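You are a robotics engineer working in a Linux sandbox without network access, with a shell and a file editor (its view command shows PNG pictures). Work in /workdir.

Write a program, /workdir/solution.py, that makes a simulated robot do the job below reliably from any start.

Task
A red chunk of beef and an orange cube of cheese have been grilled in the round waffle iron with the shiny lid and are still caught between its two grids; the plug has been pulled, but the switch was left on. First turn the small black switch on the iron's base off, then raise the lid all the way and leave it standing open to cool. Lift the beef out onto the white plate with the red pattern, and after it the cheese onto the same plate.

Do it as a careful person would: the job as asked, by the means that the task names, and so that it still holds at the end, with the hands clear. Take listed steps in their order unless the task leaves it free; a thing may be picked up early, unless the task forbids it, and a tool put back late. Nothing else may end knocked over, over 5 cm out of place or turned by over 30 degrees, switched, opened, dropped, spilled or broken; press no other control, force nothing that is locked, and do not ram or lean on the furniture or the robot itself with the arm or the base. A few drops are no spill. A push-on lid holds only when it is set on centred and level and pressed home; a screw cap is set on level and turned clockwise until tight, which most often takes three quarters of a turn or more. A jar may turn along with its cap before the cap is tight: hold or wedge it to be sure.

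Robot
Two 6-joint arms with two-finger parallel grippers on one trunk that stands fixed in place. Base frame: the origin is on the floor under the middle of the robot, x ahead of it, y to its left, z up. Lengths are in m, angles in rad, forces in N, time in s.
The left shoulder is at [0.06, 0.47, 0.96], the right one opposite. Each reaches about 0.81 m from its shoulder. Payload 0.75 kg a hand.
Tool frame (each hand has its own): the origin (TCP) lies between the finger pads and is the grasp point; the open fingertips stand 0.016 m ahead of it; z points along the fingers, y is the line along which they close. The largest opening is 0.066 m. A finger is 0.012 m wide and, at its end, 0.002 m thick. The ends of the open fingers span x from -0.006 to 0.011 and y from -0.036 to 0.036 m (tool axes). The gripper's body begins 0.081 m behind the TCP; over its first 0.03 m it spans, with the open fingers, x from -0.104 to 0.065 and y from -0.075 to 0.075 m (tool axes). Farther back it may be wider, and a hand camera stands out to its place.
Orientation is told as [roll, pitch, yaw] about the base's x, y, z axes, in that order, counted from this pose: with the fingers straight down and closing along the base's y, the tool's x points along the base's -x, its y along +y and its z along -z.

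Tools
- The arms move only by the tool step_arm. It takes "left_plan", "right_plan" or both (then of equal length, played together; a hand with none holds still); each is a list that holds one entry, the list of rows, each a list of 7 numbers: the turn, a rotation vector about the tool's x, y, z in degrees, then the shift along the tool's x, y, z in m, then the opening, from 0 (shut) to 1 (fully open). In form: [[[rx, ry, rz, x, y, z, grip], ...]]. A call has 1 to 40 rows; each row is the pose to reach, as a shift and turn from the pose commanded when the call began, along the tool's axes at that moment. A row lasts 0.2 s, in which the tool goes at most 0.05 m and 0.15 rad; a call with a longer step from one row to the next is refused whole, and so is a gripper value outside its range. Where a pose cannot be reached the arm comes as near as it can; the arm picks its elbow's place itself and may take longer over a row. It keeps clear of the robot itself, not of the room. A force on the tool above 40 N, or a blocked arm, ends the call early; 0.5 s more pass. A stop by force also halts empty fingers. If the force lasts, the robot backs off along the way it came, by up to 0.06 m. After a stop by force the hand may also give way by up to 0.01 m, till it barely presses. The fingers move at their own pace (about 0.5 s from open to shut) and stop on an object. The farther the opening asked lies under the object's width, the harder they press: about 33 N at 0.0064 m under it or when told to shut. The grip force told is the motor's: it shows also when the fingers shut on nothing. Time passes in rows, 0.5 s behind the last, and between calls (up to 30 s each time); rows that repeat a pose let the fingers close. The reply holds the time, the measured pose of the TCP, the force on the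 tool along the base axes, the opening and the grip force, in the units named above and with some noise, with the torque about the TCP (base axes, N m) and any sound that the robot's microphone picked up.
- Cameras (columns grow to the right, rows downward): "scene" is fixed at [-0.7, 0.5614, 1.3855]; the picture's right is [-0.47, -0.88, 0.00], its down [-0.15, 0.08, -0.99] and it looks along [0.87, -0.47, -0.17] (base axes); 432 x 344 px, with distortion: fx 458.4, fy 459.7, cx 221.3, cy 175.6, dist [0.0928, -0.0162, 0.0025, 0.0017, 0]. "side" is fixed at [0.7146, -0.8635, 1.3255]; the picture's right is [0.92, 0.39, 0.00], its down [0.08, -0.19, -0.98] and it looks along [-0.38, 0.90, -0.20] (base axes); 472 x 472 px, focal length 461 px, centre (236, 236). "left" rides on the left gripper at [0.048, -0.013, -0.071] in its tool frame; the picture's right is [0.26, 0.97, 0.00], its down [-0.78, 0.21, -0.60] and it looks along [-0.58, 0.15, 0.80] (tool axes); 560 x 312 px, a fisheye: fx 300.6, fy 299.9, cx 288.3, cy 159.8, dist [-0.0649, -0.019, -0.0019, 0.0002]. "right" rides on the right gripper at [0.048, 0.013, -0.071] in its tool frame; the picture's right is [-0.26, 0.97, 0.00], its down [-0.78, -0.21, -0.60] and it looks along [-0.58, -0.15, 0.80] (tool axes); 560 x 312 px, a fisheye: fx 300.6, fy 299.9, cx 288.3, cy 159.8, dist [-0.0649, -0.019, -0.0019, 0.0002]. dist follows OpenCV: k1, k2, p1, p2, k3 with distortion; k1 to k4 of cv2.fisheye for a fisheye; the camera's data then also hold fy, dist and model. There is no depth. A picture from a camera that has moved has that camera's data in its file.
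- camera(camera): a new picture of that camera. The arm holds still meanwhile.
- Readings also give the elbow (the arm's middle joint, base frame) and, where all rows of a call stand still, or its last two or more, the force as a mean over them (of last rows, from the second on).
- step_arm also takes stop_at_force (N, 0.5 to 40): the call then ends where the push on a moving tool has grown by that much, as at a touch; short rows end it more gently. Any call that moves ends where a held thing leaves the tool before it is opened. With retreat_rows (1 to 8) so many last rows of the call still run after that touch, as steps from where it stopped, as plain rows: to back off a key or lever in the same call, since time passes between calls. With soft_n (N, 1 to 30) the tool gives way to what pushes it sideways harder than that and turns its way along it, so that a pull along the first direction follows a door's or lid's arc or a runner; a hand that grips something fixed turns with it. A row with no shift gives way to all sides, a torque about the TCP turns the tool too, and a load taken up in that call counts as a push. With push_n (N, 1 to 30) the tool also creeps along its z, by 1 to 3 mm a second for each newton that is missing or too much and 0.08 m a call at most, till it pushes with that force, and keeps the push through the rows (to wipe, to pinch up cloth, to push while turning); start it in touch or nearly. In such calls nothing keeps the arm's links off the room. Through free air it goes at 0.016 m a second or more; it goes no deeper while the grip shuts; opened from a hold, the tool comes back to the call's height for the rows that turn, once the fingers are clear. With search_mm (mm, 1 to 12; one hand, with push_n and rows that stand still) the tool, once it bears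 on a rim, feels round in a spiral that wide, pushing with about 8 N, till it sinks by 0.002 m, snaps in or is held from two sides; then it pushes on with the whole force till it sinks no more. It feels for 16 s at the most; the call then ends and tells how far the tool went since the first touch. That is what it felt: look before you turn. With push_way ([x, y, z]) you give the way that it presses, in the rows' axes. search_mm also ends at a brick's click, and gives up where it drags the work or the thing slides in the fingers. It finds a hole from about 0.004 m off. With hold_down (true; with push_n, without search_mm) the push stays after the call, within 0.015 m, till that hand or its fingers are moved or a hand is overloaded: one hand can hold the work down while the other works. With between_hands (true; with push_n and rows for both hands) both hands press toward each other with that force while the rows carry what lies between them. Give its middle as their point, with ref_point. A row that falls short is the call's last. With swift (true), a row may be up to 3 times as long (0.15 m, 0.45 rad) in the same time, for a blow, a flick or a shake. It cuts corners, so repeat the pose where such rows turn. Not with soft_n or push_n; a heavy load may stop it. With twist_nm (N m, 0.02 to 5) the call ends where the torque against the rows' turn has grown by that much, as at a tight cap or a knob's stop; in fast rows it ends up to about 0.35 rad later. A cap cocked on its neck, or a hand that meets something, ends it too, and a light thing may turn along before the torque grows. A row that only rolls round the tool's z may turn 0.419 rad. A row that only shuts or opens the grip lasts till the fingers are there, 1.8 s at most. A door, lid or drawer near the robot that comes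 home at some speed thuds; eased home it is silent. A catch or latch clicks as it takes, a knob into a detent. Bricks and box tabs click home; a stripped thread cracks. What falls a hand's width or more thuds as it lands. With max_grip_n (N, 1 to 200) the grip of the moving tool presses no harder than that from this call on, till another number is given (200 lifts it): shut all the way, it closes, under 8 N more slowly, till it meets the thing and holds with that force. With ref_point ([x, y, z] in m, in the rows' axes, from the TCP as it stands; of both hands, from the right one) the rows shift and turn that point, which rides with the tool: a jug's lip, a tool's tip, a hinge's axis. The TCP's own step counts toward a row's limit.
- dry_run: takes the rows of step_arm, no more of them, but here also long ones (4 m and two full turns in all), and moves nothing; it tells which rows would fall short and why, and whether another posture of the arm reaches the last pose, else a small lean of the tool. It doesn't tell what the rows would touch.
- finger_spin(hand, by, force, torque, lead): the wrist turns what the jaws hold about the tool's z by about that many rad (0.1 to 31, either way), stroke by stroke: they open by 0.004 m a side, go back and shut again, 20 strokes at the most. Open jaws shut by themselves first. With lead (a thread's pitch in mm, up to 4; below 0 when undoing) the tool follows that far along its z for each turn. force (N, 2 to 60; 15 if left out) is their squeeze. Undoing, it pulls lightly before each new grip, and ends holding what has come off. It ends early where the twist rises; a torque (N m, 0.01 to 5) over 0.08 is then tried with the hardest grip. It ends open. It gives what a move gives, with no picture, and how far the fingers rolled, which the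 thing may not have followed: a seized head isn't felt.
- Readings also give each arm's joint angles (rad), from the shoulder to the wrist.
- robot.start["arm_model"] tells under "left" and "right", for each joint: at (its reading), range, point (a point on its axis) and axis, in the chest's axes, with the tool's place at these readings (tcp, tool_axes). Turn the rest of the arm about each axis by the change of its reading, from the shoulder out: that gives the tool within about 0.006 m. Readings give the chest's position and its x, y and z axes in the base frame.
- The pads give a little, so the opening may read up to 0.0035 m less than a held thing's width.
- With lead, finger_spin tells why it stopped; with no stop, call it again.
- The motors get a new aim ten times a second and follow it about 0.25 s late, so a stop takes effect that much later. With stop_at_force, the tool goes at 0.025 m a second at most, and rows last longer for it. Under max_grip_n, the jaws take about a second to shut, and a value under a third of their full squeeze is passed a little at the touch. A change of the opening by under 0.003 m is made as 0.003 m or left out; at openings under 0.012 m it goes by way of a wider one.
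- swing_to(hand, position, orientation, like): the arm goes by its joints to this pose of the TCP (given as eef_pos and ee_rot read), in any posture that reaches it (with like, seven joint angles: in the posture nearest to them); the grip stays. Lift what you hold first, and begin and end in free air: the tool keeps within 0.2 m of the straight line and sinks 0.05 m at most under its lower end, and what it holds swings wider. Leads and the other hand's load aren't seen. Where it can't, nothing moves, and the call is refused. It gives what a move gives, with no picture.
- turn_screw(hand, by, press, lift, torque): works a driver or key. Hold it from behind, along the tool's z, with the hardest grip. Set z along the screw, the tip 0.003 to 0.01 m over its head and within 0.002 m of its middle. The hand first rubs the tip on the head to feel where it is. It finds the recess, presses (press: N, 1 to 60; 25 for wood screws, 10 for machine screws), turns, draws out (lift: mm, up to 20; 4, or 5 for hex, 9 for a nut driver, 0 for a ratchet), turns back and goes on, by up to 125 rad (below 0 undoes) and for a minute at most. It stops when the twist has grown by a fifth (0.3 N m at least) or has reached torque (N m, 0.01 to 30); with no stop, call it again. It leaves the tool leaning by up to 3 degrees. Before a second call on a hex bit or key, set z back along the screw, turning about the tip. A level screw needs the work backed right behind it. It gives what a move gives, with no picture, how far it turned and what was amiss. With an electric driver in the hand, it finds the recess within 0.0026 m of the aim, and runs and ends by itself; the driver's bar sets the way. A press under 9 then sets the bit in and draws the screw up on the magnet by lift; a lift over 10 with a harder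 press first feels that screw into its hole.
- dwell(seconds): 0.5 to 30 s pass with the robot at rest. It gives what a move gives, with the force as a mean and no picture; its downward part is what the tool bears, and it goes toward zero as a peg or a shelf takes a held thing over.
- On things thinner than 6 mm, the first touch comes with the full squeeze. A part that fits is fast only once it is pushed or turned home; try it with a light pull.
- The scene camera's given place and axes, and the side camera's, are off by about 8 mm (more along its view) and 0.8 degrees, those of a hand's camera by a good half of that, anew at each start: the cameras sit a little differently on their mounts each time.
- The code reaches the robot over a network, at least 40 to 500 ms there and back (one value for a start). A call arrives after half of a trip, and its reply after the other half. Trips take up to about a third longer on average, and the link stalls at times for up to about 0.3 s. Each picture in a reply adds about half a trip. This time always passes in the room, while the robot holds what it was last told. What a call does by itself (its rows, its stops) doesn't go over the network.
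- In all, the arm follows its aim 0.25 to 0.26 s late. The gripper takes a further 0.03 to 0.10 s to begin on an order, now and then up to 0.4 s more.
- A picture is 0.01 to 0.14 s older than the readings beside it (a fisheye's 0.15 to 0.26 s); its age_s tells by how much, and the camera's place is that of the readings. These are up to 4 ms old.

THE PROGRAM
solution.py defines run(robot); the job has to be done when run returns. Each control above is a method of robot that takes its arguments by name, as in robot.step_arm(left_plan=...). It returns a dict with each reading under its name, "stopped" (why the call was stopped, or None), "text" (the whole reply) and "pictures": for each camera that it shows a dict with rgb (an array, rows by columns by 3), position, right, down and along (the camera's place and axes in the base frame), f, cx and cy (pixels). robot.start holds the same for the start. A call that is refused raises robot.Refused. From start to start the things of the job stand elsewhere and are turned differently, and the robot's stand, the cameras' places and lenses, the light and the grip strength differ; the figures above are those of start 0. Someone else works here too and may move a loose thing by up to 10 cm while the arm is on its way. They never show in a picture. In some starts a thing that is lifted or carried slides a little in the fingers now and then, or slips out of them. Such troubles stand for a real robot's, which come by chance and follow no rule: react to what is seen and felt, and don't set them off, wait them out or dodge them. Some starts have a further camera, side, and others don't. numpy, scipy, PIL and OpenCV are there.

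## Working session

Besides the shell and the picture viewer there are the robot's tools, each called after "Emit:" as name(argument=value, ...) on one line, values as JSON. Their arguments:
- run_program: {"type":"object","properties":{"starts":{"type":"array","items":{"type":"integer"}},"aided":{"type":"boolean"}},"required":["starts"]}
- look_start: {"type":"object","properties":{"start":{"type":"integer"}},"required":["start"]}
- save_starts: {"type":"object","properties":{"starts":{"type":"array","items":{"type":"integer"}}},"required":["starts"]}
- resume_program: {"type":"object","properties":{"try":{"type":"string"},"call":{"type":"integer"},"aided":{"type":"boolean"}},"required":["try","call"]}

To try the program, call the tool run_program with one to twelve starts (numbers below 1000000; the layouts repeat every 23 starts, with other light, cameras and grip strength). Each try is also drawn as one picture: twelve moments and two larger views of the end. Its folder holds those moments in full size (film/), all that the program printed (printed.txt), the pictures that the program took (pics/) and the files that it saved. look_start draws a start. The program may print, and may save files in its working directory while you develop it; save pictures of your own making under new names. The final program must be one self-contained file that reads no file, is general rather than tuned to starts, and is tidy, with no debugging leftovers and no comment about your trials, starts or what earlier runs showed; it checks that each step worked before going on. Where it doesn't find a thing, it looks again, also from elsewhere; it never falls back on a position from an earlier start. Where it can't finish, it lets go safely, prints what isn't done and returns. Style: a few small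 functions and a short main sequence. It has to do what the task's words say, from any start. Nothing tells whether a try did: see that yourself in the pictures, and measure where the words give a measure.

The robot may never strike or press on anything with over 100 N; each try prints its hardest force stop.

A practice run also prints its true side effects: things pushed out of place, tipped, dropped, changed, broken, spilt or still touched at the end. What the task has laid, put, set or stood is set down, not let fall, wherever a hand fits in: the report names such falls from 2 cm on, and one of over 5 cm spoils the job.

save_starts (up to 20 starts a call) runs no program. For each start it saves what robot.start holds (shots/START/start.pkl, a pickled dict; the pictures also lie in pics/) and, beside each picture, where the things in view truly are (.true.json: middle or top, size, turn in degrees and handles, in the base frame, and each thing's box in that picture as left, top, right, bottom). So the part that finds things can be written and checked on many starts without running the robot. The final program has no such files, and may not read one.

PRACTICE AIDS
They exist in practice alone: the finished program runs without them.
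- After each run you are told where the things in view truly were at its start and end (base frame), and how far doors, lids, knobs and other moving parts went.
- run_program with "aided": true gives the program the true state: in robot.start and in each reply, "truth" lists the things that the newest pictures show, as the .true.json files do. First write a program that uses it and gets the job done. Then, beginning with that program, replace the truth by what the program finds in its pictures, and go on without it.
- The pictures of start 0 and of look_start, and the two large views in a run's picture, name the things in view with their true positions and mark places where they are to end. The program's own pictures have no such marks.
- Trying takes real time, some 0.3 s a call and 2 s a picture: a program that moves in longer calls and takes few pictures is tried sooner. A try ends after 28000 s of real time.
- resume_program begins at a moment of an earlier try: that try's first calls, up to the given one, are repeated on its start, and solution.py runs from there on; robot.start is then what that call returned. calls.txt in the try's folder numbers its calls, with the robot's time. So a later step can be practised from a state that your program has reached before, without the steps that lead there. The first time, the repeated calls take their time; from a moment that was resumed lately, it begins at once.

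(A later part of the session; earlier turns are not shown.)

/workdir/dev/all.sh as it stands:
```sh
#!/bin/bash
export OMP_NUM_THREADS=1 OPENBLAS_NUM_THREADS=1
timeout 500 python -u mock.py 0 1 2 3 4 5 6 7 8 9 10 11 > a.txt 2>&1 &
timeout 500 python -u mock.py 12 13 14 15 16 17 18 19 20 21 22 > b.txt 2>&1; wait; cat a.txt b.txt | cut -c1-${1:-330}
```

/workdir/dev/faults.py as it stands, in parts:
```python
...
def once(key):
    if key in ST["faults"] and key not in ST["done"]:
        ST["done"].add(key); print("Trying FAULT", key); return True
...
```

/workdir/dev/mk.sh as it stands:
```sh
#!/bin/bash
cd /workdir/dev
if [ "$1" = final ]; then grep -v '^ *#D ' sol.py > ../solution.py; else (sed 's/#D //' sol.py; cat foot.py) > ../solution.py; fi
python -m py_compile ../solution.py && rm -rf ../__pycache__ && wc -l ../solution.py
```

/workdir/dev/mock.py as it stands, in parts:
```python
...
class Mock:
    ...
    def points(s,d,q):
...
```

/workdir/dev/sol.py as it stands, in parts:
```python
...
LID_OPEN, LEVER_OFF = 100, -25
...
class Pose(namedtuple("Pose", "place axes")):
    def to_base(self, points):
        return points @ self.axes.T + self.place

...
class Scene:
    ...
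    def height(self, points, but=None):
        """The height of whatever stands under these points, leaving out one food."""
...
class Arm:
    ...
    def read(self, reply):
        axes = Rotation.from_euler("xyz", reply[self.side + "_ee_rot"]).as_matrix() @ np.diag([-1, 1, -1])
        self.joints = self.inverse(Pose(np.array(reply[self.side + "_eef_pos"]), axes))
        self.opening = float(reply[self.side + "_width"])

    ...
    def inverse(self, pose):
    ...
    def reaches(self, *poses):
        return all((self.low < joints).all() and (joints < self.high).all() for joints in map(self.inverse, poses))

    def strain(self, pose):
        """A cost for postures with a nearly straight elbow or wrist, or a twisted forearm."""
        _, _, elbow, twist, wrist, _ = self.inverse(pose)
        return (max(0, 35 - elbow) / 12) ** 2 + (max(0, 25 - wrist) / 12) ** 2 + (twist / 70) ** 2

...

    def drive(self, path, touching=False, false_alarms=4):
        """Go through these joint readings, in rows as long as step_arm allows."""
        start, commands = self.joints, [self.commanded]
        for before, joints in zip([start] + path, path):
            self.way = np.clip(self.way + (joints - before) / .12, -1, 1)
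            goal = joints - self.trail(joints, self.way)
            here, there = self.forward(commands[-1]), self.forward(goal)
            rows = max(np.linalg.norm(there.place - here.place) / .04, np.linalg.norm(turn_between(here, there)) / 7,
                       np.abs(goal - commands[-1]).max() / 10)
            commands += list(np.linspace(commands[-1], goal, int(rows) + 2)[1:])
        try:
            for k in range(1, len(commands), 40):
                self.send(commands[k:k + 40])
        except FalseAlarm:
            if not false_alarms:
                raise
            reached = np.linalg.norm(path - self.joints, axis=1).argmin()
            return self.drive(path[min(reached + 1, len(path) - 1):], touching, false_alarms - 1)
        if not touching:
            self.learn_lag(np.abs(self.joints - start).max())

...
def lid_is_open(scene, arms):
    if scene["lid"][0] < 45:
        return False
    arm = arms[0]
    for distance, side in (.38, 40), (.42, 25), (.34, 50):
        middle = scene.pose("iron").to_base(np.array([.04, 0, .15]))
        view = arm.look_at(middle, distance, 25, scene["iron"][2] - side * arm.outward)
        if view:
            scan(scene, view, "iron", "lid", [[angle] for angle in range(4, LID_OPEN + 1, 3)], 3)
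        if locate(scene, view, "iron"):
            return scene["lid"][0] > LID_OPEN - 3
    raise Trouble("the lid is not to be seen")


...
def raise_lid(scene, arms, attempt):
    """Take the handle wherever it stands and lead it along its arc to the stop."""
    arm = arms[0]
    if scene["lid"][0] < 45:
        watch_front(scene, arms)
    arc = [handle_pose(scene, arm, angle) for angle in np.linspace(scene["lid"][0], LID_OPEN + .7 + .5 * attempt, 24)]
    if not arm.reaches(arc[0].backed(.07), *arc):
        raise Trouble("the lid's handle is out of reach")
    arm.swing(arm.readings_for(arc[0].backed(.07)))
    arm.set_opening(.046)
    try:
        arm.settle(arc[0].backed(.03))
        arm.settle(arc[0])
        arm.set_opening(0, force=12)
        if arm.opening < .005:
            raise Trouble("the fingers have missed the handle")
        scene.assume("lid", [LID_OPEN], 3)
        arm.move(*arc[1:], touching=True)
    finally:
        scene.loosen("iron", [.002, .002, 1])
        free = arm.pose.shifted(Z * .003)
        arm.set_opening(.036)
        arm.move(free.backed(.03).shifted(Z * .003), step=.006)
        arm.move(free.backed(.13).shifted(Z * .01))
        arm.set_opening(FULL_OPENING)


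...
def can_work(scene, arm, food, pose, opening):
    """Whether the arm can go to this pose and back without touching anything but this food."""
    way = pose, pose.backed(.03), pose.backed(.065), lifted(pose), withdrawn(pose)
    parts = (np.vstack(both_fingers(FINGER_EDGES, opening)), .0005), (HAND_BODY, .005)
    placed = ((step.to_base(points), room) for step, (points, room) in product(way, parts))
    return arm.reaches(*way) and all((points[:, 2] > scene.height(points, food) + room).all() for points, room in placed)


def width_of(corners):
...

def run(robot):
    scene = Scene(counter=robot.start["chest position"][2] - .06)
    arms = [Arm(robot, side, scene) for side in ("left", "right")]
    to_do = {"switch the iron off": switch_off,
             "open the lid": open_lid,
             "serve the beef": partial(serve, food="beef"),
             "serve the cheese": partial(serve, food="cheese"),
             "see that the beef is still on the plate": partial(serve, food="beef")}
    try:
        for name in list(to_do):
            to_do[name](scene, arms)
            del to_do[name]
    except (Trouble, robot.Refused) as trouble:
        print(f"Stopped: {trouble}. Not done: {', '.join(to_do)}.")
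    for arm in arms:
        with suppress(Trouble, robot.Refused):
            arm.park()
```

```bash
cd /workdir/dev; cp sol.py sol_015.py; python - <<'E'
s=open('sol.py').read()
s=s.replace('''    placed = ((step.to_base(points), room) for step, (points, room) in product(way, parts))
    return arm.reaches(*way) and all((points[:, 2] > scene.height(points, food) + room).all() for points, room in placed)
''','''    placed = ((step.to_base(points), room) for step, (points, room) in product(way, parts))
    at_ease = arm.reaches(*way) and arm.inverse(pose)[2] > 23  # a straighter elbow cannot be steered finely
    return at_ease and all((points[:, 2] > scene.height(points, food) + room).all() for points, room in placed)
''')
s=s.replace("return (max(0, 35 - elbow) / 12) ** 2 +","return (max(0, 38 - elbow) / 11) ** 2 +")
s=s.replace("false_alarms=4","false_alarms=8")
open('sol.py','w').write(s)
E
./all.sh 260
```

```text
== 0 [0 0] calls 80 rows 464 ext [ 26 133 127  28] | lb h0 e65 e38 dip54 t0 14,-15,22 | lc h0 e73 e57 dip54 t0 -14,15,21
== 1 [0 0] calls 80 rows 445 ext [ 30 133 127  30] | lb h-90 e51 e29 dip41 t5 -20,-17,23 | lc h0 e73 e38 dip50 t5 -17,40,28
     tight {'set_down/body/iron': 0, 'set_down/body/plate': 5, 'let_go/body/iron': -1, 'let_go/body/plate': 5}
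== 2 [0 0] calls 83 rows 475 ext [ 50 142 125  20] | rb h0 e91 e123 dip55 t0 20,-1,22 | rc h0 e79 e130 dip55 t0 -20,1,21
== 3 [0 0] calls 80 rows 470 ext [ 39 145 117  36] | lb h0 e89 e40 dip55 t0 10,-17,21 | lc h0 e101 e58 dip55 t0 -10,17,20
== 4 [0 0] calls 80 rows 519 ext [ 33 140 125  23] | lb h-90 e61 e33 dip35 t10 -28,-9,28 | lc h-90 e65 e39 dip35 t5 4,34,25
== 5 [0 0] calls 80 rows 494 ext [ 30 140 125  31] | lb h-90 e61 e30 dip41 t5 13,-15,23 | lc h0 e86 e33 dip55 t0 -18,20,20
== 6 [0 0] calls 80 rows 489 ext [ 33 140 125  31] | lb h-90 e61 e36 dip46 t0 12,-16,21 | lc h0 e86 e46 dip55 t0 -17,22,20
== 7 [0 0] calls 80 rows 458 ext [ 32 144 124  33] | lb h0 e81 e32 dip55 t0 11,-17,22 | lc h0 e91 e53 dip55 t0 -11,17,21
== 8 [0 0] calls 80 rows 479 ext [ 32 138 126  27] | lb h-90 e68 e32 dip36 t10 -23,-12,25 | lc h-90 e74 e32 dip41 t5 17,25,23
     tight {'set_down/body/plate': 3, 'let_go/body/plate': 3}
== 9 [0 0] calls 80 rows 479 ext [ 27 145 117  36] | lb h-90 e93 e27 dip41 t5 9,-18,23 | lc h0 e101 e40 dip50 t5 -12,25,22
== 10 [0 0] calls 80 rows 483 ext [ 36 136 127  26] | lb h-90 e57 e35 dip35 t10 -20,-17,25 | lc h-90 e62 e35 dip40 t5 12,28,23
     tight {'set_down/body/plate': 3, 'let_go/body/plate': 3}
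== 11 [0 0] calls 80 rows 471 ext [ 36 145 117  36] | lb h0 e89 e36 dip55 t0 9,-18,22 | lc h0 e101 e56 dip55 t0 -9,18,21
== 12 [0 0] calls 111 rows 647 ext [ 23 138 126  20] | lb h0 e71 e50 dip55 t0 -122,104,17 | rb h48 e85 e71 dip54 t0 17,11,21 | lc h-90 e77 e23 dip30 t10 -37,15,28
== 13 [0 0] calls 83 rows 519 ext [ 50 145 123  22] | rb h0 e92 e86 dip55 t0 19,-8,21 | rc h0 e88 e97 dip55 t0 -19,8,20
== 14 [0 0] calls 114 rows 646 ext [ 27 124 128  22] | rb h89 e29 e87 dip50 t10 18,9,25 | lc h0 e64 e65 dip54 t0 -60,275,65 | rc h36 e37 e95 dip55 t0 -25,-12,20
== 15 [0 0] calls 80 rows 458 ext [ 33 138 127  31] | lb h-90 e57 e32 dip41 t5 12,-16,24 | lc h0 e80 e35 dip54 t0 -17,22,21
== 16 [0 0] calls 80 rows 465 ext [ 29 136 125  33] | lb h-90 e75 e29 dip41 t5 -24,-12,23 | lc h-90 e83 e34 dip41 t5 21,18,22
     tight {'set_down/body/plate': 5, 'let_go/body/plate': 5}
== 17 [0 0] calls 80 rows 455 ext [ 33 136 125  33] | lb h-90 e75 e32 dip45 t0 -21,-15,22 | lc h0 e84 e39 dip54 t0 -13,42,27
     tight {'set_down/body/iron': 0, 'let_go/body/iron': 0}
== 18 [0 0] calls 83 rows 462 ext [ 51 137 114  20] | rb h0 e90 e129 dip55 t0 20,5,22 | rc h90 e79 e136 dip54 t0 -20,-5,21
== 19 [0 0] calls 94 rows 551 ext [ 31 136 125  17] | rb h90 e31 e105 dip49 t10 16,12,25 | lc h0 e90 e35 dip41 t5 -20,36,25
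     tight {'pick_up/body/iron': 3}
== 20 [0 0] calls 80 rows 464 ext [ 31 145 117  36] | lb h0 e89 e35 dip49 t5 8,-19,23 | lc h0 e101 e48 dip54 t0 -8,19,21
== 21 [0 0] calls 80 rows 469 ext [ 30 138 126  32] | lb h-90 e68 e30 dip40 t5 -21,-16,23 | lc h-90 e74 e35 dip40 t5 18,22,22
     tight {'set_down/body/plate': 4, 'let_go/body/plate': 4}
== 22 [0 0] calls 80 rows 476 ext [ 34 138 126  26] | lb h-90 e68 e34 dip35 t10 -22,-14,25 | lc h-90 e74 e34 dip40 t5 15,27,23
     tight {'set_down/body/plate': 3, 'let_go/body/plate': 3}
```

```bash
cd /workdir/dev; python - <<'E'
s=open('sol.py').read()
s=s.replace("return (max(0, 38 - elbow) / 11) ** 2 +","return (max(0, 35 - elbow) / 12) ** 2 +")
s=s.replace("arm.inverse(pose)[2] > 23","arm.inverse(pose)[2] > 26")
open('sol.py','w').write(s)
E
./all.sh 260
```

```text
== 0 [0 0] calls 80 rows 464 ext [ 26 133 127  28] | lb h0 e65 e38 dip54 t0 14,-15,22 | lc h0 e73 e57 dip54 t0 -14,15,21
== 1 [0 0] calls 80 rows 456 ext [ 30 133 127  30] | lb h-90 e51 e29 dip41 t5 -20,-17,23 | lc h0 e73 e38 dip50 t5 -17,40,28
     tight {'set_down/body/iron': 0, 'set_down/body/plate': 5, 'let_go/body/iron': -1, 'let_go/body/plate': 5}
== 2 [0 0] calls 83 rows 475 ext [ 50 142 125  20] | rb h0 e91 e123 dip55 t0 20,-1,22 | rc h0 e79 e130 dip55 t0 -20,1,21
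== 3 [0 0] calls 80 rows 470 ext [ 39 145 117  36] | lb h0 e89 e40 dip55 t0 10,-17,21 | lc h0 e101 e58 dip55 t0 -10,17,20
== 4 [0 0] calls 80 rows 515 ext [ 29 140 125  27] | lb h-90 e61 e33 dip35 t10 -28,-9,28 | lc h-90 e63 e29 dip40 t5 4,34,25
== 5 [0 0] calls 80 rows 494 ext [ 30 140 125  31] | lb h-90 e61 e30 dip41 t5 13,-15,23 | lc h0 e86 e33 dip55 t0 -18,20,20
== 6 [0 0] calls 80 rows 468 ext [ 27 140 125  31] | lb h0 e78 e27 dip50 t5 12,-16,23 | lc h0 e86 e42 dip55 t0 -12,16,20
== 7 [0 0] calls 80 rows 458 ext [ 32 144 124  33] | lb h0 e81 e32 dip55 t0 11,-17,22 | lc h0 e91 e53 dip55 t0 -11,17,21
== 8 [0 0] calls 80 rows 479 ext [ 32 138 126  27] | lb h-90 e68 e32 dip36 t10 -23,-12,25 | lc h-90 e74 e32 dip41 t5 17,25,23
     tight {'set_down/body/plate': 3, 'let_go/body/plate': 3}
== 9 [0 0] calls 80 rows 478 ext [ 27 145 117  36] | lb h-90 e93 e27 dip41 t5 9,-18,23 | lc h0 e101 e30 dip55 t0 -12,25,20
== 10 [0 0] calls 80 rows 482 ext [ 26 136 127  31] | lb h-90 e57 e26 dip40 t5 -20,-17,23 | lc h-90 e62 e31 dip40 t5 16,23,22
     tight {'set_down/body/plate': 5, 'let_go/body/plate': 5}
== 11 [0 0] calls 80 rows 471 ext [ 36 145 117  36] | lb h0 e89 e36 dip55 t0 9,-18,22 | lc h0 e101 e56 dip55 t0 -9,18,21
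== 12 [0 0] calls 111 rows 636 ext [ 28 138 126  20] | lb h0 e71 e50 dip55 t0 -122,104,17 | rb h48 e85 e71 dip55 t0 17,11,21 | lc h0 e91 e27 dip31 t15 -25,33,26
     tight {'pick_up/body/iron': 3}
== 13 [0 0] calls 83 rows 519 ext [ 50 145 123  22] | rb h0 e92 e86 dip55 t0 19,-8,21 | rc h0 e88 e97 dip55 t0 -19,8,20
== 14 [0 0] calls 114 rows 639 ext [ 27 124 128  22] | rb h89 e29 e87 dip50 t10 18,9,25 | lc h0 e64 e65 dip55 t0 -55,281,65 | rc h51 e35 e95 dip55 t0 -25,-12,20
== 15 [0 0] calls 80 rows 458 ext [ 33 138 127  31] | lb h-90 e57 e32 dip41 t5 12,-16,24 | lc h0 e80 e35 dip54 t0 -17,22,21
== 16 [0 0] calls 80 rows 465 ext [ 29 136 125  33] | lb h-90 e75 e29 dip41 t5 -24,-12,23 | lc h-90 e83 e34 dip41 t5 21,18,22
     tight {'set_down/body/plate': 5, 'let_go/body/plate': 5}
== 17 [0 0] calls 80 rows 455 ext [ 33 136 125  33] | lb h-90 e75 e32 dip45 t0 -21,-15,22 | lc h0 e84 e39 dip54 t0 -13,42,27
     tight {'set_down/body/iron': 0, 'let_go/body/iron': 0}
== 18 [0 0] calls 83 rows 462 ext [ 51 137 114  20] | rb h0 e90 e129 dip55 t0 20,5,22 | rc h90 e79 e136 dip54 t0 -20,-5,21
== 19 [0 0] calls 94 rows 551 ext [ 31 136 125  17] | rb h90 e31 e105 dip49 t10 16,12,25 | lc h0 e90 e35 dip41 t5 -20,36,25
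     tight {'pick_up/body/iron': 3}
== 20 [0 0] calls 80 rows 475 ext [ 29 145 117  36] | lb h0 e89 e35 dip49 t5 8,-19,23 | lc h0 e101 e48 dip54 t0 -8,19,21
== 21 [0 0] calls 80 rows 469 ext [ 30 138 126  32] | lb h-90 e68 e30 dip40 t5 -21,-16,23 | lc h-90 e74 e35 dip40 t5 18,22,22
     tight {'set_down/body/plate': 4, 'let_go/body/plate': 4}
== 22 [0 0] calls 80 rows 476 ext [ 30 138 126  26] | lb h-90 e68 e34 dip35 t10 -22,-14,25 | lc h-90 e74 e30 dip40 t5 19,21,22
     tight {'set_down/body/plate': 3, 'let_go/body/plate': 3}
```

```bash
cd /workdir/dev; ./mk.sh; cat faults.py >> ../solution.py; echo 'FAULTS = [("iron switch", "iron lid")]' >> ../solution.py; python -m py_compile ../solution.py; rm -rf ../__pycache__
```

```text
1166 ../solution.py
```

Emit:
run_program(starts=[116,118,120,150], aided=true)

```text
start 116: the program ran to its end; ended at 217 s after 109 calls; force stops 0; side effects: none; picture: runs/016_start116/film.png
truly, at the start (base frame, m): waffle iron switch middle [0.436, 0.18, 0.93], turned to 50.0 degrees (shut 0.0, open 50.0); waffle iron lid middle [0.547, 0.18, 0.996], turned to 5.4 degrees (shut 0.0, open 100.0); cake plate middle [0.542, -0.079, 0.912], turned 156.0 degrees; kitchen scale tare button middle [0.464, -0.435, 0.919], slid to -0.0 (shut 0.0, open 0.002); kitchen scale middle [0.55, -0.38, 0.909], turned -90.0 degrees; waffle iron middle [0.552, 0.18, 0.936], turned -90.0 degrees
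truly, at the end (base frame, m): waffle iron switch middle [0.436, 0.18, 0.92], turned to -0.0 degrees (shut 0.0, open 50.0); waffle iron lid middle [0.676, 0.18, 1.082], turned to 98.6 degrees (shut 0.0, open 100.0); beef chunk middle [0.52, -0.1, 0.92], turned 36.0 degrees; cake plate middle [0.54, -0.081, 0.912], turned 156.0 degrees; cheese cube middle [0.517, -0.06, 0.919], turned 41.0 degrees; kitchen scale tare button middle [0.464, -0.435, 0.919], slid to -0.0 (shut 0.0, open 0.002); kitchen scale middle [0.55, -0.38, 0.909], turned -90.0 degrees; waffle iron middle [0.552, 0.18, 0.936], turned -90.0 degrees
truly, parts that move: waffle iron switch turns from 0 (shut) to 50 (open) degrees: 50 at the start, -0 to 50 on the way, -0 at the end; waffle iron lid turns from 0 (shut) to 100 (open) degrees: 5.4 at the start, 4.7 to 98.9 on the way, 98.6 at the end; kitchen scale tare button slides from 0 (shut) to 2 (open) mm: -0 at the start, -0 to -0 on the way, -0 at the end; baking left drawer slides from 0 (shut) to 345 (open) mm: 0 at the start, 0 to 0 on the way, 0 at the end; baking right drawer slides from 0 (shut) to 345 (open) mm: 0 at the start, 0 to 0 on the way, 0 at the end
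Trying FAULT iron switch
Trying FAULT iron lid
Trying again: the fingers have missed the handle
calls 109 real 719 clock [217.4]

start 118: the program ran to its end; ended at 212 s after 111 calls; force stops 0; side effects: none; picture: runs/016_start118/film.png
truly, at the start (base frame, m): waffle iron switch middle [0.286, 0.18, 0.93], turned to 50.0 degrees (shut 0.0, open 50.0); waffle iron lid middle [0.397, 0.18, 0.996], turned to 5.4 degrees (shut 0.0, open 100.0); cake plate middle [0.395, -0.085, 0.912], turned 177.0 degrees; cheese cube middle [0.4, 0.212, 0.964], turned 90.0 degrees; kitchen scale tare button middle [0.314, -0.435, 0.919], slid to -0.0 (shut 0.0, open 0.002); kitchen scale middle [0.4, -0.38, 0.909], turned -90.0 degrees; waffle iron plug middle [0.53, 0.35, 0.921], turned 90.0 degrees; waffle iron middle [0.402, 0.18, 0.936], turned -90.0 degrees; thyme tin middle [0.656, -0.415, 1.391], turned -90.0 degrees; baking left drawer middle [0.448, 0.329, 0.772], slid to 0.0 (shut 0.0, open 0.345); sage tin middle [0.657, -0.339, 1.391], turned -97.0 degrees; sifter crank middle [0.73, 0.565, 1.067], turned to 0.0 degrees (shut 0.0, open 360.0)
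truly, at the end (base frame, m): waffle iron switch middle [0.29, 0.19, 0.92], turned to -0.0 degrees (shut 0.0, open 50.0); waffle iron lid middle [0.533, 0.177, 1.081], turned to 100.0 degrees (shut 0.0, open 100.0); beef chunk middle [0.404, -0.103, 0.92], turned 31.0 degrees; cake plate middle [0.394, -0.084, 0.912], turned 177.0 degrees; cheese cube middle [0.395, -0.069, 0.919], turned 31.0 degrees; kitchen scale tare button middle [0.314, -0.435, 0.919], slid to -0.0 (shut 0.0, open 0.002); kitchen scale middle [0.4, -0.38, 0.909], turned -90.0 degrees; waffle iron plug middle [0.53, 0.35, 0.921], turned 90.0 degrees; waffle iron middle [0.406, 0.184, 0.936], turned -93.0 degrees; thyme tin middle [0.656, -0.415, 1.391], turned -90.0 degrees; baking left drawer middle [0.448, 0.329, 0.772], slid to 0.0 (shut 0.0, open 0.345); sage tin middle [0.657, -0.339, 1.391], turned -97.0 degrees
truly, parts that move: waffle iron switch turns from 0 (shut) to 50 (open) degrees: 50 at the start, -0 to 50 on the way, -0 at the end; waffle iron lid turns from 0 (shut) to 100 (open) degrees: 5.4 at the start, 4.9 to 100 on the way, 100 at the end; kitchen scale tare button slides from 0 (shut) to 2 (open) mm: -0 at the start, -0 to -0 on the way, -0 at the end; baking left drawer slides from 0 (shut) to 345 (open) mm: 0 at the start, 0 to 0 on the way, 0 at the end; sifter crank turns from 0 (shut) to 360 (open) degrees: 0 at the start, 0 to 0 on the way, 0 at the end; baking right drawer slides from 0 (shut) to 345 (open) mm: 0 at the start, 0 to 0 on the way, 0 at the end
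Trying FAULT iron switch
Trying FAULT iron lid
Trying again: the fingers have missed the handle
calls 111 real 702 clock [211.5]

start 120: the program ran to its end; ended at 379 s after 141 calls; force stops 1, the hardest at 40 N; side effects: none; picture: runs/016_start120/film.png
truly, at the start (base frame, m): waffle iron switch middle [0.436, 0.28, 0.93], turned to 50.0 degrees (shut 0.0, open 50.0); waffle iron lid middle [0.547, 0.28, 0.996], turned to 5.4 degrees (shut 0.0, open 100.0); cake plate middle [0.531, -0.061, 0.912], turned 74.0 degrees; kitchen scale tare button middle [0.464, -0.335, 0.919], slid to -0.0 (shut 0.0, open 0.002); waffle iron middle [0.552, 0.28, 0.936], turned -90.0 degrees; kitchen scale middle [0.55, -0.28, 0.909], turned -90.0 degrees; waffle iron plug middle [0.68, 0.45, 0.921], turned 90.0 degrees
truly, at the end (base frame, m): waffle iron switch middle [0.41, 0.266, 0.92], turned to -0.0 degrees (shut 0.0, open 50.0); waffle iron lid middle [0.65, 0.226, 1.081], turned to 100.0 degrees (shut 0.0, open 100.0); beef chunk middle [0.545, -0.076, 0.92], turned 131.0 degrees; cake plate middle [0.531, -0.061, 0.912], turned 74.0 degrees; cheese cube middle [0.522, -0.04, 0.919], turned 42.0 degrees; kitchen scale tare button middle [0.464, -0.335, 0.919], slid to -0.0 (shut 0.0, open 0.002); waffle iron middle [0.525, 0.247, 0.936], turned -99.0 degrees; kitchen scale middle [0.55, -0.28, 0.909], turned -90.0 degrees; waffle iron plug middle [0.681, 0.447, 0.921], turned 66.0 degrees
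truly, parts that move: waffle iron switch turns from 0 (shut) to 50 (open) degrees: 50 at the start, -0 to 50 on the way, -0 at the end; waffle iron lid turns from 0 (shut) to 100 (open) degrees: 5.4 at the start, 3.3 to 100 on the way, 100 at the end; kitchen scale tare button slides from 0 (shut) to 2 (open) mm: -0 at the start, -0 to -0 on the way, -0 at the end; baking left drawer slides from 0 (shut) to 345 (open) mm: 0 at the start, 0 to 0 on the way, 0 at the end; baking right drawer slides from 0 (shut) to 345 (open) mm: 0 at the start, 0 to 0 on the way, 0 at the end
Trying FAULT iron switch
Trying again: stopped in row 3 (left hand): the force on the tool passed its limit a
Trying FAULT iron lid
Trying again: the fingers have missed the handle
Trying again: the fingers have missed the handle
calls 141 real 1183 clock [378.9]

start 150: the program ran to its end; ended at 367 s after 169 calls; force stops 1, the hardest at 40 N; side effects: none; picture: runs/016_start150/film.png
truly, at the start (base frame, m): waffle iron switch middle [0.386, 0.18, 0.93], turned to 50.0 degrees (shut 0.0, open 50.0); waffle iron lid middle [0.497, 0.18, 0.996], turned to 5.4 degrees (shut 0.0, open 100.0); beef chunk middle [0.501, 0.147, 0.965], turned 90.0 degrees; cake plate middle [0.544, -0.169, 0.912], turned -172.0 degrees; cheese cube middle [0.5, 0.212, 0.964], turned 90.0 degrees; kitchen scale tare button middle [0.414, -0.435, 0.919], slid to -0.0 (shut 0.0, open 0.002); kitchen scale middle [0.5, -0.38, 0.909], turned -90.0 degrees; waffle iron plug middle [0.63, 0.35, 0.921], turned 90.0 degrees; waffle iron middle [0.502, 0.18, 0.936], turned -90.0 degrees
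truly, at the end (base frame, m): waffle iron switch middle [0.41, 0.153, 0.92], turned to -0.0 degrees (shut 0.0, open 50.0); waffle iron lid middle [0.65, 0.185, 1.081], turned to 99.4 degrees (shut 0.0, open 100.0); beef chunk middle [0.571, -0.157, 0.92], turned 121.0 degrees; cake plate middle [0.544, -0.169, 0.912], turned -172.0 degrees; cheese cube middle [0.547, -0.185, 0.919], turned 31.0 degrees; kitchen scale tare button middle [0.414, -0.435, 0.919], slid to -0.0 (shut 0.0, open 0.002); kitchen scale middle [0.5, -0.38, 0.909], turned -90.0 degrees; waffle iron plug middle [0.631, 0.35, 0.921], turned 96.0 degrees; waffle iron middle [0.525, 0.168, 0.936], turned -82.0 degrees
truly, parts that move: waffle iron switch turns from 0 (shut) to 50 (open) degrees: 50 at the start, -0 to 50 on the way, -0 at the end; waffle iron lid turns from 0 (shut) to 100 (open) degrees: 5.4 at the start, 4.7 to 99.4 on the way, 99.4 at the end; kitchen scale tare button slides from 0 (shut) to 2 (open) mm: -0 at the start, -0 to -0 on the way, -0 at the end; baking left drawer slides from 0 (shut) to 345 (open) mm: 0 at the start, 0 to 0 on the way, 0 at the end; baking right drawer slides from 0 (shut) to 345 (open) mm: 0 at the start, 0 to 0 on the way, 0 at the end
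Trying FAULT iron switch
Trying again: stopped in row 6 (left hand): the force on the tool passed its limit a
Trying FAULT iron lid
Trying again: the fingers have missed the handle
calls 169 real 1170 clock [366.6]
```

```bash
cd /workdir; for d in runs/01[2456]_*; do s=${d##*start}; grep -A1 '^lid_is_open.*True' $d/debug.txt | tr '\n' ' ' | sed -E "s/.*iron \[ *([-0-9. ]*)\] lid ([0-9.]*) .*truth switch [-0-9.]* lid ([0-9.]*) .*/${d##*/} L$((s%23)) est \2 true \3 iron \1/"; echo; done; grep -B12 -A3 '^raise_lid' runs/016_start116/debug.txt | tail -18 | cut -c1-170
```

```text
012_start41 L18 est 99.9 true 100.0 iron 0.392  -0.1081  1.0719
012_start54 L8 est 99.2 true 99.9 iron 0.5039  0.1868 -1.8207
012_start56 L10 est 99.9 true 100.0 iron 0.5477  0.2366 -1.428 
012_start58 L12 est 99.5 true 100.0 iron 0.4975  0.185  -2.0181
012_start60 L14 est 99.8 true 100.0 iron 0.5088  0.0884 -0.9978
012_start65 L19 est 100.0 true 100.0 iron 0.4495  0.1287 -1.0682
012_start68 L22 est 99.5 true 100.0 iron 0.5038  0.1927 -1.7858

014_start112 L20 est 99.4 true 100.0 iron 0.4005  0.1795 -1.5754
lid_is_open [] -> True | iron [0.5473 0.2917 1.0375] lid 97.4 lever -25.6 plate        truth lid 97.7 plate [0.604, -0.049, 0.912] iron [0.552, 0.28, 0.936] switch -0.0 chunk [0.551, 0.248, 0.965] cube [0.55, 0.312, 0.964] lid [0.93, 0.28, 1.056] lid [0.93, 0.115, 1.036] 
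lid_is_open [] -> True | iron [ 0.6018  0.2877 -1.2539] lid 99.5 lever -26.2 plate        truth lid 100.0 chunk [0.601, 0.252, 0.965] plate [0.513, 0.002, 0.912] cube [0.604, 0.316, 0.964] iron [0.604, 0.284, 0.936] switch -0.0 lid [0.98, 0.28, 1.056] lid [0.98, 0.115, 1.036] 
014_start95 L3 est 99.8 true 100.0 iron 0.4039  0.1841 -0.3957
014_start99 L7 est 99.1 true 100.0 iron 0.5056  0.2286 -2.7149
015_start105 L13 est 100.3 true 100.0 iron 0.5564 -0.3638 -0.1378
015_start115 L0 est 98.8 true 100.0 iron 0.6014  0.2883 -2.6922
015_start117 L2 est 99.8 true 100.0 iron 0.4516 -0.1718  0.135 
015_start127 L12 est 99.0 true 100.0 iron 0.498   0.1848 -2.8998
015_start129 L14 est 99.6 true 100.0 iron 0.5108  0.0914 -0.8891
015_start133 L18 est 99.9 true 100.0 iron 0.3912 -0.1085  0.9518
016_start116 L1 est 98.4 true 98.3 iron 0.5537  0.1689 -0.0471
016_start118 L3 est 99.5 true 100.0 iron 0.4043  0.1844 -1.7274
016_start120 L5 est 100.0 true 100.0 iron 0.5142   0.238  -10.1938
016_start150 L12 est 99.6 true 99.1 iron 0.5209 0.1641 7.9457
   fit iron 75 matched 0.81 surprise 0.6
   fit iron 99 matched 0.64 surprise 4.4
 l  #50 [0.356 0.191 1.015] err [ 0.6  1.8 -0.4] q [-64 -83 129 119  55 -56] F [-8 10  2] w 0.0659
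 grip [0.046] {} -> 0.0459 0.1
 l  #52 [0.393 0.176 1.01 ] err [-0.  -0.9  1.2] q [-58 -77 124 125  51 -58] F [-8 10  2] w 0.0459
 l  #53 [0.421 0.168 1.005] err [ 0.3 -0.1  0.7] q [-54 -73 119 129  49 -60] F [-9  9  1] w 0.0459
 grip [0] {'force': 12} -> 0.0116 10.9
 lT #56 [0.71  0.172 1.215] err [0.5 3.7 6.9] q [-33 -38  29  85  31  10] F [-13   8   2] w 0.0127
 grip [0.036] {} -> 0.0354 0.2
 l  #58 [0.682 0.172 1.217] err [ 1.4 -1.8 -2.1] q [-34 -45  42  95  32  -1] F [ 23 -14   3] w 0.0354
 l  #59 [0.578 0.178 1.217] err [-2.5 -0.3 -0.3] q [-41 -65  72 108  41 -17] F [ 16 -12   2] w 0.0354
 grip [0.066] {} -> 0.0656 0.0
raise_lid [1] ->  | iron [0.556  0.1714 0.157 ] lid 100.0 lever -28.9 plate 
      truth switch -0.0 lid 98.3 plate [0.542, -0.079, 0.912] iron [0.552, 0.18, 0.936] chunk [0.551, 0.148, 0.965] cube [0.55, 0.212, 0.964] lid [0.93, 0.18, 1.056] lid 
   arch 15
 l  #61 [0.397 0.343 1.186] err [0.5 0.6 1.6] q [ -7 -97  82 -24  75  36] F [-10  -1 -11] w 0.0656
```

```bash
cd /workdir/dev; python - <<'E'
s=open('sol.py').read()
s=s.replace("LID_OPEN + .7 + .5 * attempt","LID_OPEN + 1.6 + .4 * attempt").replace('scene["lid"][0] > LID_OPEN - 3','scene["lid"][0] > LID_OPEN - 2.5')
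open('sol.py','w').write(s)
s=open('faults.py').read()
s=s.replace("def run(robot):",'''_raise = raise_lid
def raise_lid(scene, arms, attempt):
    global LID_OPEN
    for short in 94, 80, 55, 30:
        if once("lid %d" % short): LID_OPEN = short - 1.6; break
    try: return _raise(scene, arms, attempt)
    finally: LID_OPEN = 100
def run(robot):''')
open('faults.py','w').write(s)
E
./mk.sh; cat faults.py >> ../solution.py; echo 'FAULTS = [("lid 94",), ("lid 94",), ("lid 55",), ("lid 30",)]' >> ../solution.py; python -m py_compile ../solution.py; rm -rf ../__pycache__
```

```text
1166 ../solution.py
```

Emit:
run_program(starts=[138,140,142,147], aided=true)

```text
start 138: the program ran to its end; ended at 310 s after 127 calls; force stops 0; side effects: none; picture: runs/017_start138/film.png
truly, at the start (base frame, m): waffle iron switch middle [0.486, 0.28, 0.93], turned to 50.0 degrees (shut 0.0, open 50.0); waffle iron lid middle [0.597, 0.28, 0.996], turned to 5.4 degrees (shut 0.0, open 100.0); beef chunk middle [0.601, 0.247, 0.965], turned 90.0 degrees; cake plate middle [0.513, 0.002, 0.912], turned 98.0 degrees; cheese cube middle [0.6, 0.312, 0.964], turned 90.0 degrees; kitchen scale tare button middle [0.514, -0.335, 0.919], slid to -0.0 (shut 0.0, open 0.002); waffle iron middle [0.602, 0.28, 0.936], turned -90.0 degrees; kitchen scale middle [0.6, -0.28, 0.909], turned -90.0 degrees
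truly, at the end (base frame, m): waffle iron switch middle [0.512, 0.289, 0.92], turned to -0.0 degrees (shut 0.0, open 50.0); waffle iron lid middle [0.754, 0.272, 1.081], turned to 100.0 degrees (shut 0.0, open 100.0); beef chunk middle [0.528, -0.014, 0.92], turned 41.0 degrees; cake plate middle [0.513, 0.002, 0.912], turned 98.0 degrees; cheese cube middle [0.501, 0.015, 0.919], turned 45.0 degrees; kitchen scale tare button middle [0.514, -0.335, 0.919], slid to -0.0 (shut 0.0, open 0.002); kitchen scale middle [0.6, -0.28, 0.909], turned -90.0 degrees; waffle iron middle [0.627, 0.281, 0.936], turned -94.0 degrees
truly, parts that move: waffle iron switch turns from 0 (shut) to 50 (open) degrees: 50 at the start, -0 to 50 on the way, -0 at the end; waffle iron lid turns from 0 (shut) to 100 (open) degrees: 5.4 at the start, 4.7 to 100 on the way, 100 at the end; kitchen scale tare button slides from 0 (shut) to 2 (open) mm: -0 at the start, -0 to -0 on the way, -0 at the end; baking left drawer slides from 0 (shut) to 345 (open) mm: 0 at the start, 0 to 0 on the way, 0 at the end; baking right drawer slides from 0 (shut) to 345 (open) mm: 0 at the start, 0 to 0 on the way, 0 at the end
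Trying FAULT lid 55
Trying again: the fingers have missed the handle
calls 127 real 603 clock [309.8]

start 140: the program ran to its end; ended at 750 s after 231 calls; force stops 0; side effects: waffle lid was not taken as far as it goes; picture: runs/017_start140/film.png
truly, at the start (base frame, m): waffle iron switch middle [0.336, -0.17, 0.93], turned to 50.0 degrees (shut 0.0, open 50.0); waffle iron lid middle [0.447, -0.17, 0.996], turned to 5.4 degrees (shut 0.0, open 100.0); beef chunk middle [0.451, -0.203, 0.965], turned 90.0 degrees; cake plate middle [0.41, -0.501, 0.912], turned 146.0 degrees; cheese cube middle [0.45, -0.138, 0.964], turned 90.0 degrees; kitchen scale middle [0.45, -0.73, 0.909], turned -90.0 degrees; kitchen scale tare button middle [0.364, -0.785, 0.919], slid to -0.0 (shut 0.0, open 0.002); waffle iron middle [0.452, -0.17, 0.936], turned -90.0 degrees; rolling pin middle [0.66, -0.5, 0.928], turned 92.0 degrees; baking right drawer middle [0.498, -0.579, 0.772], slid to 0.0 (shut 0.0, open 0.345)
truly, at the end (base frame, m): waffle iron switch middle [0.336, -0.17, 0.92], turned to -0.0 degrees (shut 0.0, open 50.0); waffle iron lid middle [0.446, -0.17, 0.995], turned to 5.3 degrees (shut 0.0, open 100.0); beef chunk middle [0.45, -0.202, 0.965], turned 90.0 degrees; cake plate middle [0.41, -0.501, 0.912], turned 146.0 degrees; cheese cube middle [0.45, -0.138, 0.964], turned 90.0 degrees; kitchen scale middle [0.45, -0.73, 0.909], turned -90.0 degrees; kitchen scale tare button middle [0.364, -0.785, 0.919], slid to -0.0 (shut 0.0, open 0.002); waffle iron middle [0.452, -0.17, 0.936], turned -90.0 degrees; rolling pin middle [0.66, -0.5, 0.928], turned 92.0 degrees; baking right drawer middle [0.498, -0.579,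 0.772], slid to 0.0 (shut 0.0, open 0.345)
truly, parts that move: waffle iron switch turns from 0 (shut) to 50 (open) degrees: 50 at the start, -0 to 50 on the way, -0 at the end; waffle iron lid turns from 0 (shut) to 100 (open) degrees: 5.4 at the start, 4.9 to 29.4 on the way, 5.3 at the end; kitchen scale tare button slides from 0 (shut) to 2 (open) mm: -0 at the start, -0 to -0 on the way, -0 at the end; baking right drawer slides from 0 (shut) to 345 (open) mm: 0 at the start, 0 to 0 on the way, 0 at the end; baking left drawer slides from 0 (shut) to 345 (open) mm: 0 at the start, 0 to 0 on the way, 0 at the end; sifter crank turns from 0 (shut) to 360 (open) degrees: 0 at the start, 0 to 0 on the way, 0 at the end
Trying FAULT lid 30
Trying again: the iron's front is not to be seen
Trying again: the iron's front is not to be seen
Trying again: the iron's front is not to be seen
Stopped: it has not worked in 4 attempts. Not done: open the lid, serv
calls 231 real 1893 clock [749.5]

start 142: the program ran to its end; ended at 244 s after 96 calls; force stops 0; side effects: none; picture: runs/017_start142/film.png
truly, at the start (base frame, m): waffle iron switch middle [0.436, 0.28, 0.93], turned to 50.0 degrees (shut 0.0, open 50.0); waffle iron lid middle [0.547, 0.28, 0.996], turned to 5.4 degrees (shut 0.0, open 100.0); beef chunk middle [0.551, 0.247, 0.965], turned 90.0 degrees; cake plate middle [0.604, -0.049, 0.912], turned -77.0 degrees; cheese cube middle [0.55, 0.312, 0.964], turned 90.0 degrees; waffle iron middle [0.552, 0.28, 0.936], turned -90.0 degrees; kitchen scale middle [0.55, -0.28, 0.909], turned -90.0 degrees; waffle iron plug middle [0.68, 0.45, 0.921], turned 90.0 degrees
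truly, at the end (base frame, m): waffle iron switch middle [0.444, 0.292, 0.92], turned to -0.0 degrees (shut 0.0, open 50.0); waffle iron lid middle [0.686, 0.277, 1.081], turned to 100.0 degrees (shut 0.0, open 100.0); beef chunk middle [0.584, -0.066, 0.92], turned 135.0 degrees; cake plate middle [0.604, -0.049, 0.912], turned -77.0 degrees; cheese cube middle [0.612, -0.02, 0.919], turned 139.0 degrees; waffle iron middle [0.56, 0.284, 0.936], turned -94.0 degrees; kitchen scale middle [0.55, -0.28, 0.909], turned -90.0 degrees; waffle iron plug middle [0.68, 0.45, 0.921], turned 90.0 degrees
truly, parts that move: waffle iron switch turns from 0 (shut) to 50 (open) degrees: 50 at the start, -0 to 50 on the way, -0 at the end; waffle iron lid turns from 0 (shut) to 100 (open) degrees: 5.4 at the start, 4.9 to 100 on the way, 100 at the end; baking left drawer slides from 0 (shut) to 345 (open) mm: 0 at the start, 0 to 0 on the way, 0 at the end; kitchen scale tare button slides from 0 (shut) to 2 (open) mm: -0 at the start, -0 to -0 on the way, -0 at the end; baking right drawer slides from 0 (shut) to 345 (open) mm: 0 at the start, 0 to 0 on the way, 0 at the end; sifter crank turns from 0 (shut) to 360 (open) degrees: 0 at the start, 0 to 0 on the way, 0 at the end
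Trying FAULT lid 94
calls 96 real 485 clock [244.2]

start 147: the program ran to its end; ended at 699 s after 238 calls; force stops 0; side effects: waffle lid was not taken as far as it goes; picture: runs/017_start147/film.png
truly, at the start (base frame, m): waffle iron switch middle [0.286, 0.18, 0.93], turned to 50.0 degrees (shut 0.0, open 50.0); waffle iron lid middle [0.397, 0.18, 0.996], turned to 5.4 degrees (shut 0.0, open 100.0); beef chunk middle [0.401, 0.147, 0.965], turned 90.0 degrees; cake plate middle [0.378, -0.169, 0.912], turned -80.0 degrees; cheese cube middle [0.4, 0.212, 0.964], turned 90.0 degrees; kitchen scale tare button middle [0.314, -0.435, 0.919], slid to -0.0 (shut 0.0, open 0.002); kitchen scale middle [0.4, -0.38, 0.909], turned -90.0 degrees; waffle iron plug middle [0.53, 0.35, 0.921], turned 90.0 degrees; waffle iron middle [0.402, 0.18, 0.936], turned -90.0 degrees; thyme tin middle [0.656, -0.415, 1.391], turned -90.0 degrees; baking left drawer middle [0.448, 0.329, 0.772], slid to 0.0 (shut 0.0, open 0.345); sage tin middle [0.657, -0.339, 1.391], turned -97.0 degrees; sifter crank middle [0.73, 0.565, 1.067], turned to 0.0 degrees (shut 0.0, open 360.0)
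truly, at the end (base frame, m): waffle iron switch middle [0.285, 0.181, 0.92], turned to -0.0 degrees (shut 0.0, open 50.0); waffle iron lid middle [0.396, 0.18, 0.995], turned to 5.3 degrees (shut 0.0, open 100.0); beef chunk middle [0.4, 0.148, 0.965], turned 90.0 degrees; cake plate middle [0.378, -0.169, 0.912], turned -80.0 degrees; cheese cube middle [0.4, 0.212, 0.964], turned 90.0 degrees; kitchen scale tare button middle [0.314, -0.435, 0.919], slid to -0.0 (shut 0.0, open 0.002); kitchen scale middle [0.4, -0.38, 0.909], turned -90.0 degrees; waffle iron plug middle [0.53, 0.35, 0.921], turned 90.0 degrees; waffle iron middle [0.401, 0.18, 0.936], turned -90.0 degrees; thyme tin middle [0.656, -0.415, 1.391], turned -90.0 degrees; baking left drawer middle [0.448, 0.329, 0.772], slid to 0.0 (shut 0.0, open 0.345); sage tin middle [0.657, -0.339, 1.391], turned -97.0 degrees; sifter crank middle [0.73, 0.565, 1.067], turned to 0.0 degrees (shut 0.0, open 360.0)
truly, parts that move: waffle iron switch turns from 0 (shut) to 50 (open) degrees: 50 at the start, -0 to 50 on the way, -0 at the end; waffle iron lid turns from 0 (shut) to 100 (open) degrees: 5.4 at the start, 4.9 to 28.9 on the way, 5.3 at the end; kitchen scale tare button slides from 0 (shut) to 2 (open) mm: -0 at the start, -0 to -0 on the way, -0 at the end; baking left drawer slides from 0 (shut) to 345 (open) mm: 0 at the start, 0 to 0 on the way, 0 at the end; sifter crank turns from 0 (shut) to 360 (open) degrees: 0 at the start, 0 to 0 on the way, 0 at the end; baking right drawer slides from 0 (shut) to 345 (open) mm: 0 at the start, 0 to 0 on the way, 0 at the end
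Trying FAULT lid 30
Trying again: the iron's front is not to be seen
Stopped: the iron is not to be found. Not done: open the lid, serve th
calls 238 real 1830 clock [699.2]
```

```bash
cd /workdir; for s in 140 147; do echo == $s; grep -A46 'FAULT lid' runs/017_start$s/debug.txt | grep -v '^ [lr] ' | cut -c1-140; done
```

```text
== 140
Trying FAULT lid 30
 look #26
   fit iron 130 matched 0.81 surprise 0.1
 grip [0.046] {} -> 0.0481 0.0
 grip [0] {'force': 12} -> 0.0138 10.5
 rT #33 [ 0.348 -0.164  1.096] err [-1.1  2.1 -3.9] q [  64  -93  122 -112   45   41] F [  0  -1 -12] w 0.014
 grip [0.036] {} -> 0.0364 1.5
 grip [0.066] {} -> 0.066 0.0
raise_lid [0] ->  | iron [ 0.4517 -0.1684  0.0076] lid 28.4 lever -25.9 plate 
      truth switch -0.0 lid 5.3 chunk [0.45, -0.202, 0.965] plate [0.41, -0.501, 0.912] cube [0.45, -0.138, 0.964] iron [0.452, -0.17, 0.936
lid_is_open [] -> False | iron [ 0.4517 -0.1684  0.0076] lid 28.4 lever -25.9 plate 
      truth switch -0.0 lid 5.3 chunk [0.45, -0.202, 0.965] plate [0.41, -0.501, 0.912] cube [0.45, -0.138, 0.964] iron [0.452, -0.17, 0.936
 look #39
   fit iron 176 matched 0.46 surprise 0.4
   fit iron 173 matched 0.47 surprise 0.5
   fit iron 137 matched 0.39 surprise 0.1
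   fit iron 189 matched 0.32 surprise 0.4
   fit iron 121 matched 0.46 surprise 0.6
   fit iron 178 matched 0.34 surprise 1.0
 look #41
   fit iron 149 matched 0.49 surprise 0.3
   fit iron 145 matched 0.49 surprise 0.2
   fit iron 179 matched 0.40 surprise 1.4
   fit iron 147 matched 0.49 surprise 0.6
   fit iron 174 matched 0.43 surprise 1.8
   fit iron 144 matched 0.50 surprise 1.3
 look #43
   fit iron 145 matched 0.57 surprise 5.6
   fit iron 134 matched 0.59 surprise 22.0
   fit iron 127 matched 0.57 surprise 15.3
   fit iron 133 matched 0.53 surprise 29.4
   fit iron 125 matched 0.54 surprise 21.0
   fit iron 123 matched 0.31 surprise 6.0
 look #45
   fit iron 160 matched 0.22 surprise 1.6
== 147
Trying FAULT lid 30
 look #22
   fit iron 131 matched 0.87 surprise 0.3
 grip [0.046] {} -> 0.0475 0.1
 grip [0] {'force': 12} -> 0.0139 9.4
 lT #28 [0.3   0.177 1.094] err [-0.7 -1.  -5.8] q [ -72 -100  128  107   48  -41] F [ -3   0 -14] w 0.0135
 grip [0.036] {} -> 0.037 1.9
 grip [0.066] {} -> 0.066 0.1
raise_lid [0] ->  | iron [0.4032 0.1818 0.435 ] lid 28.4 lever -26.6 plate 
      truth switch -0.0 lid 5.3 chunk [0.4, 0.148, 0.965] plate [0.378, -0.169, 0.912] cube [0.4, 0.212, 0.964] iron [0.401, 0.18, 0.936]
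lid_is_open [] -> False | iron [0.4032 0.1818 0.435 ] lid 28.4 lever -26.6 plate 
      truth switch -0.0 lid 5.3 chunk [0.4, 0.148, 0.965] plate [0.378, -0.169, 0.912] cube [0.4, 0.212, 0.964] iron [0.401, 0.18, 0.936]
 look #34
   fit iron 171 matched 0.49 surprise 0.5
   fit iron 167 matched 0.47 surprise 0.1
   fit iron 191 matched 0.32 surprise 0.4
   fit iron 146 matched 0.39 surprise 0.4
   fit iron 184 matched 0.32 surprise 0.6
   fit iron 122 matched 0.43 surprise 1.4
 look #36
   fit iron 147 matched 0.60 surprise 4.7
   fit iron 147 matched 0.58 surprise 3.6
   fit iron 142 matched 0.45 surprise 0.2
   fit iron 150 matched 0.51 surprise 0.3
   fit iron 142 matched 0.46 surprise 0.2
   fit iron 151 matched 0.48 surprise 0.7
 look #38
   fit iron 148 matched 0.22 surprise 8.8
   fit iron 138 matched 0.88 surprise 55.0
   fit iron 125 matched 0.38 surprise 12.5
   fit iron 175 matched 0.39 surprise 51.2
   fit iron 124 matched 0.38 surprise 9.1
   fit iron 172 matched 0.18 surprise 2.8
 look #40
   fit iron 138 matched 0.62 surprise 3.8
   fit iron 139 matched 0.57 surprise 3.6
   fit iron 141 matched 0.49 surprise 0.9
```

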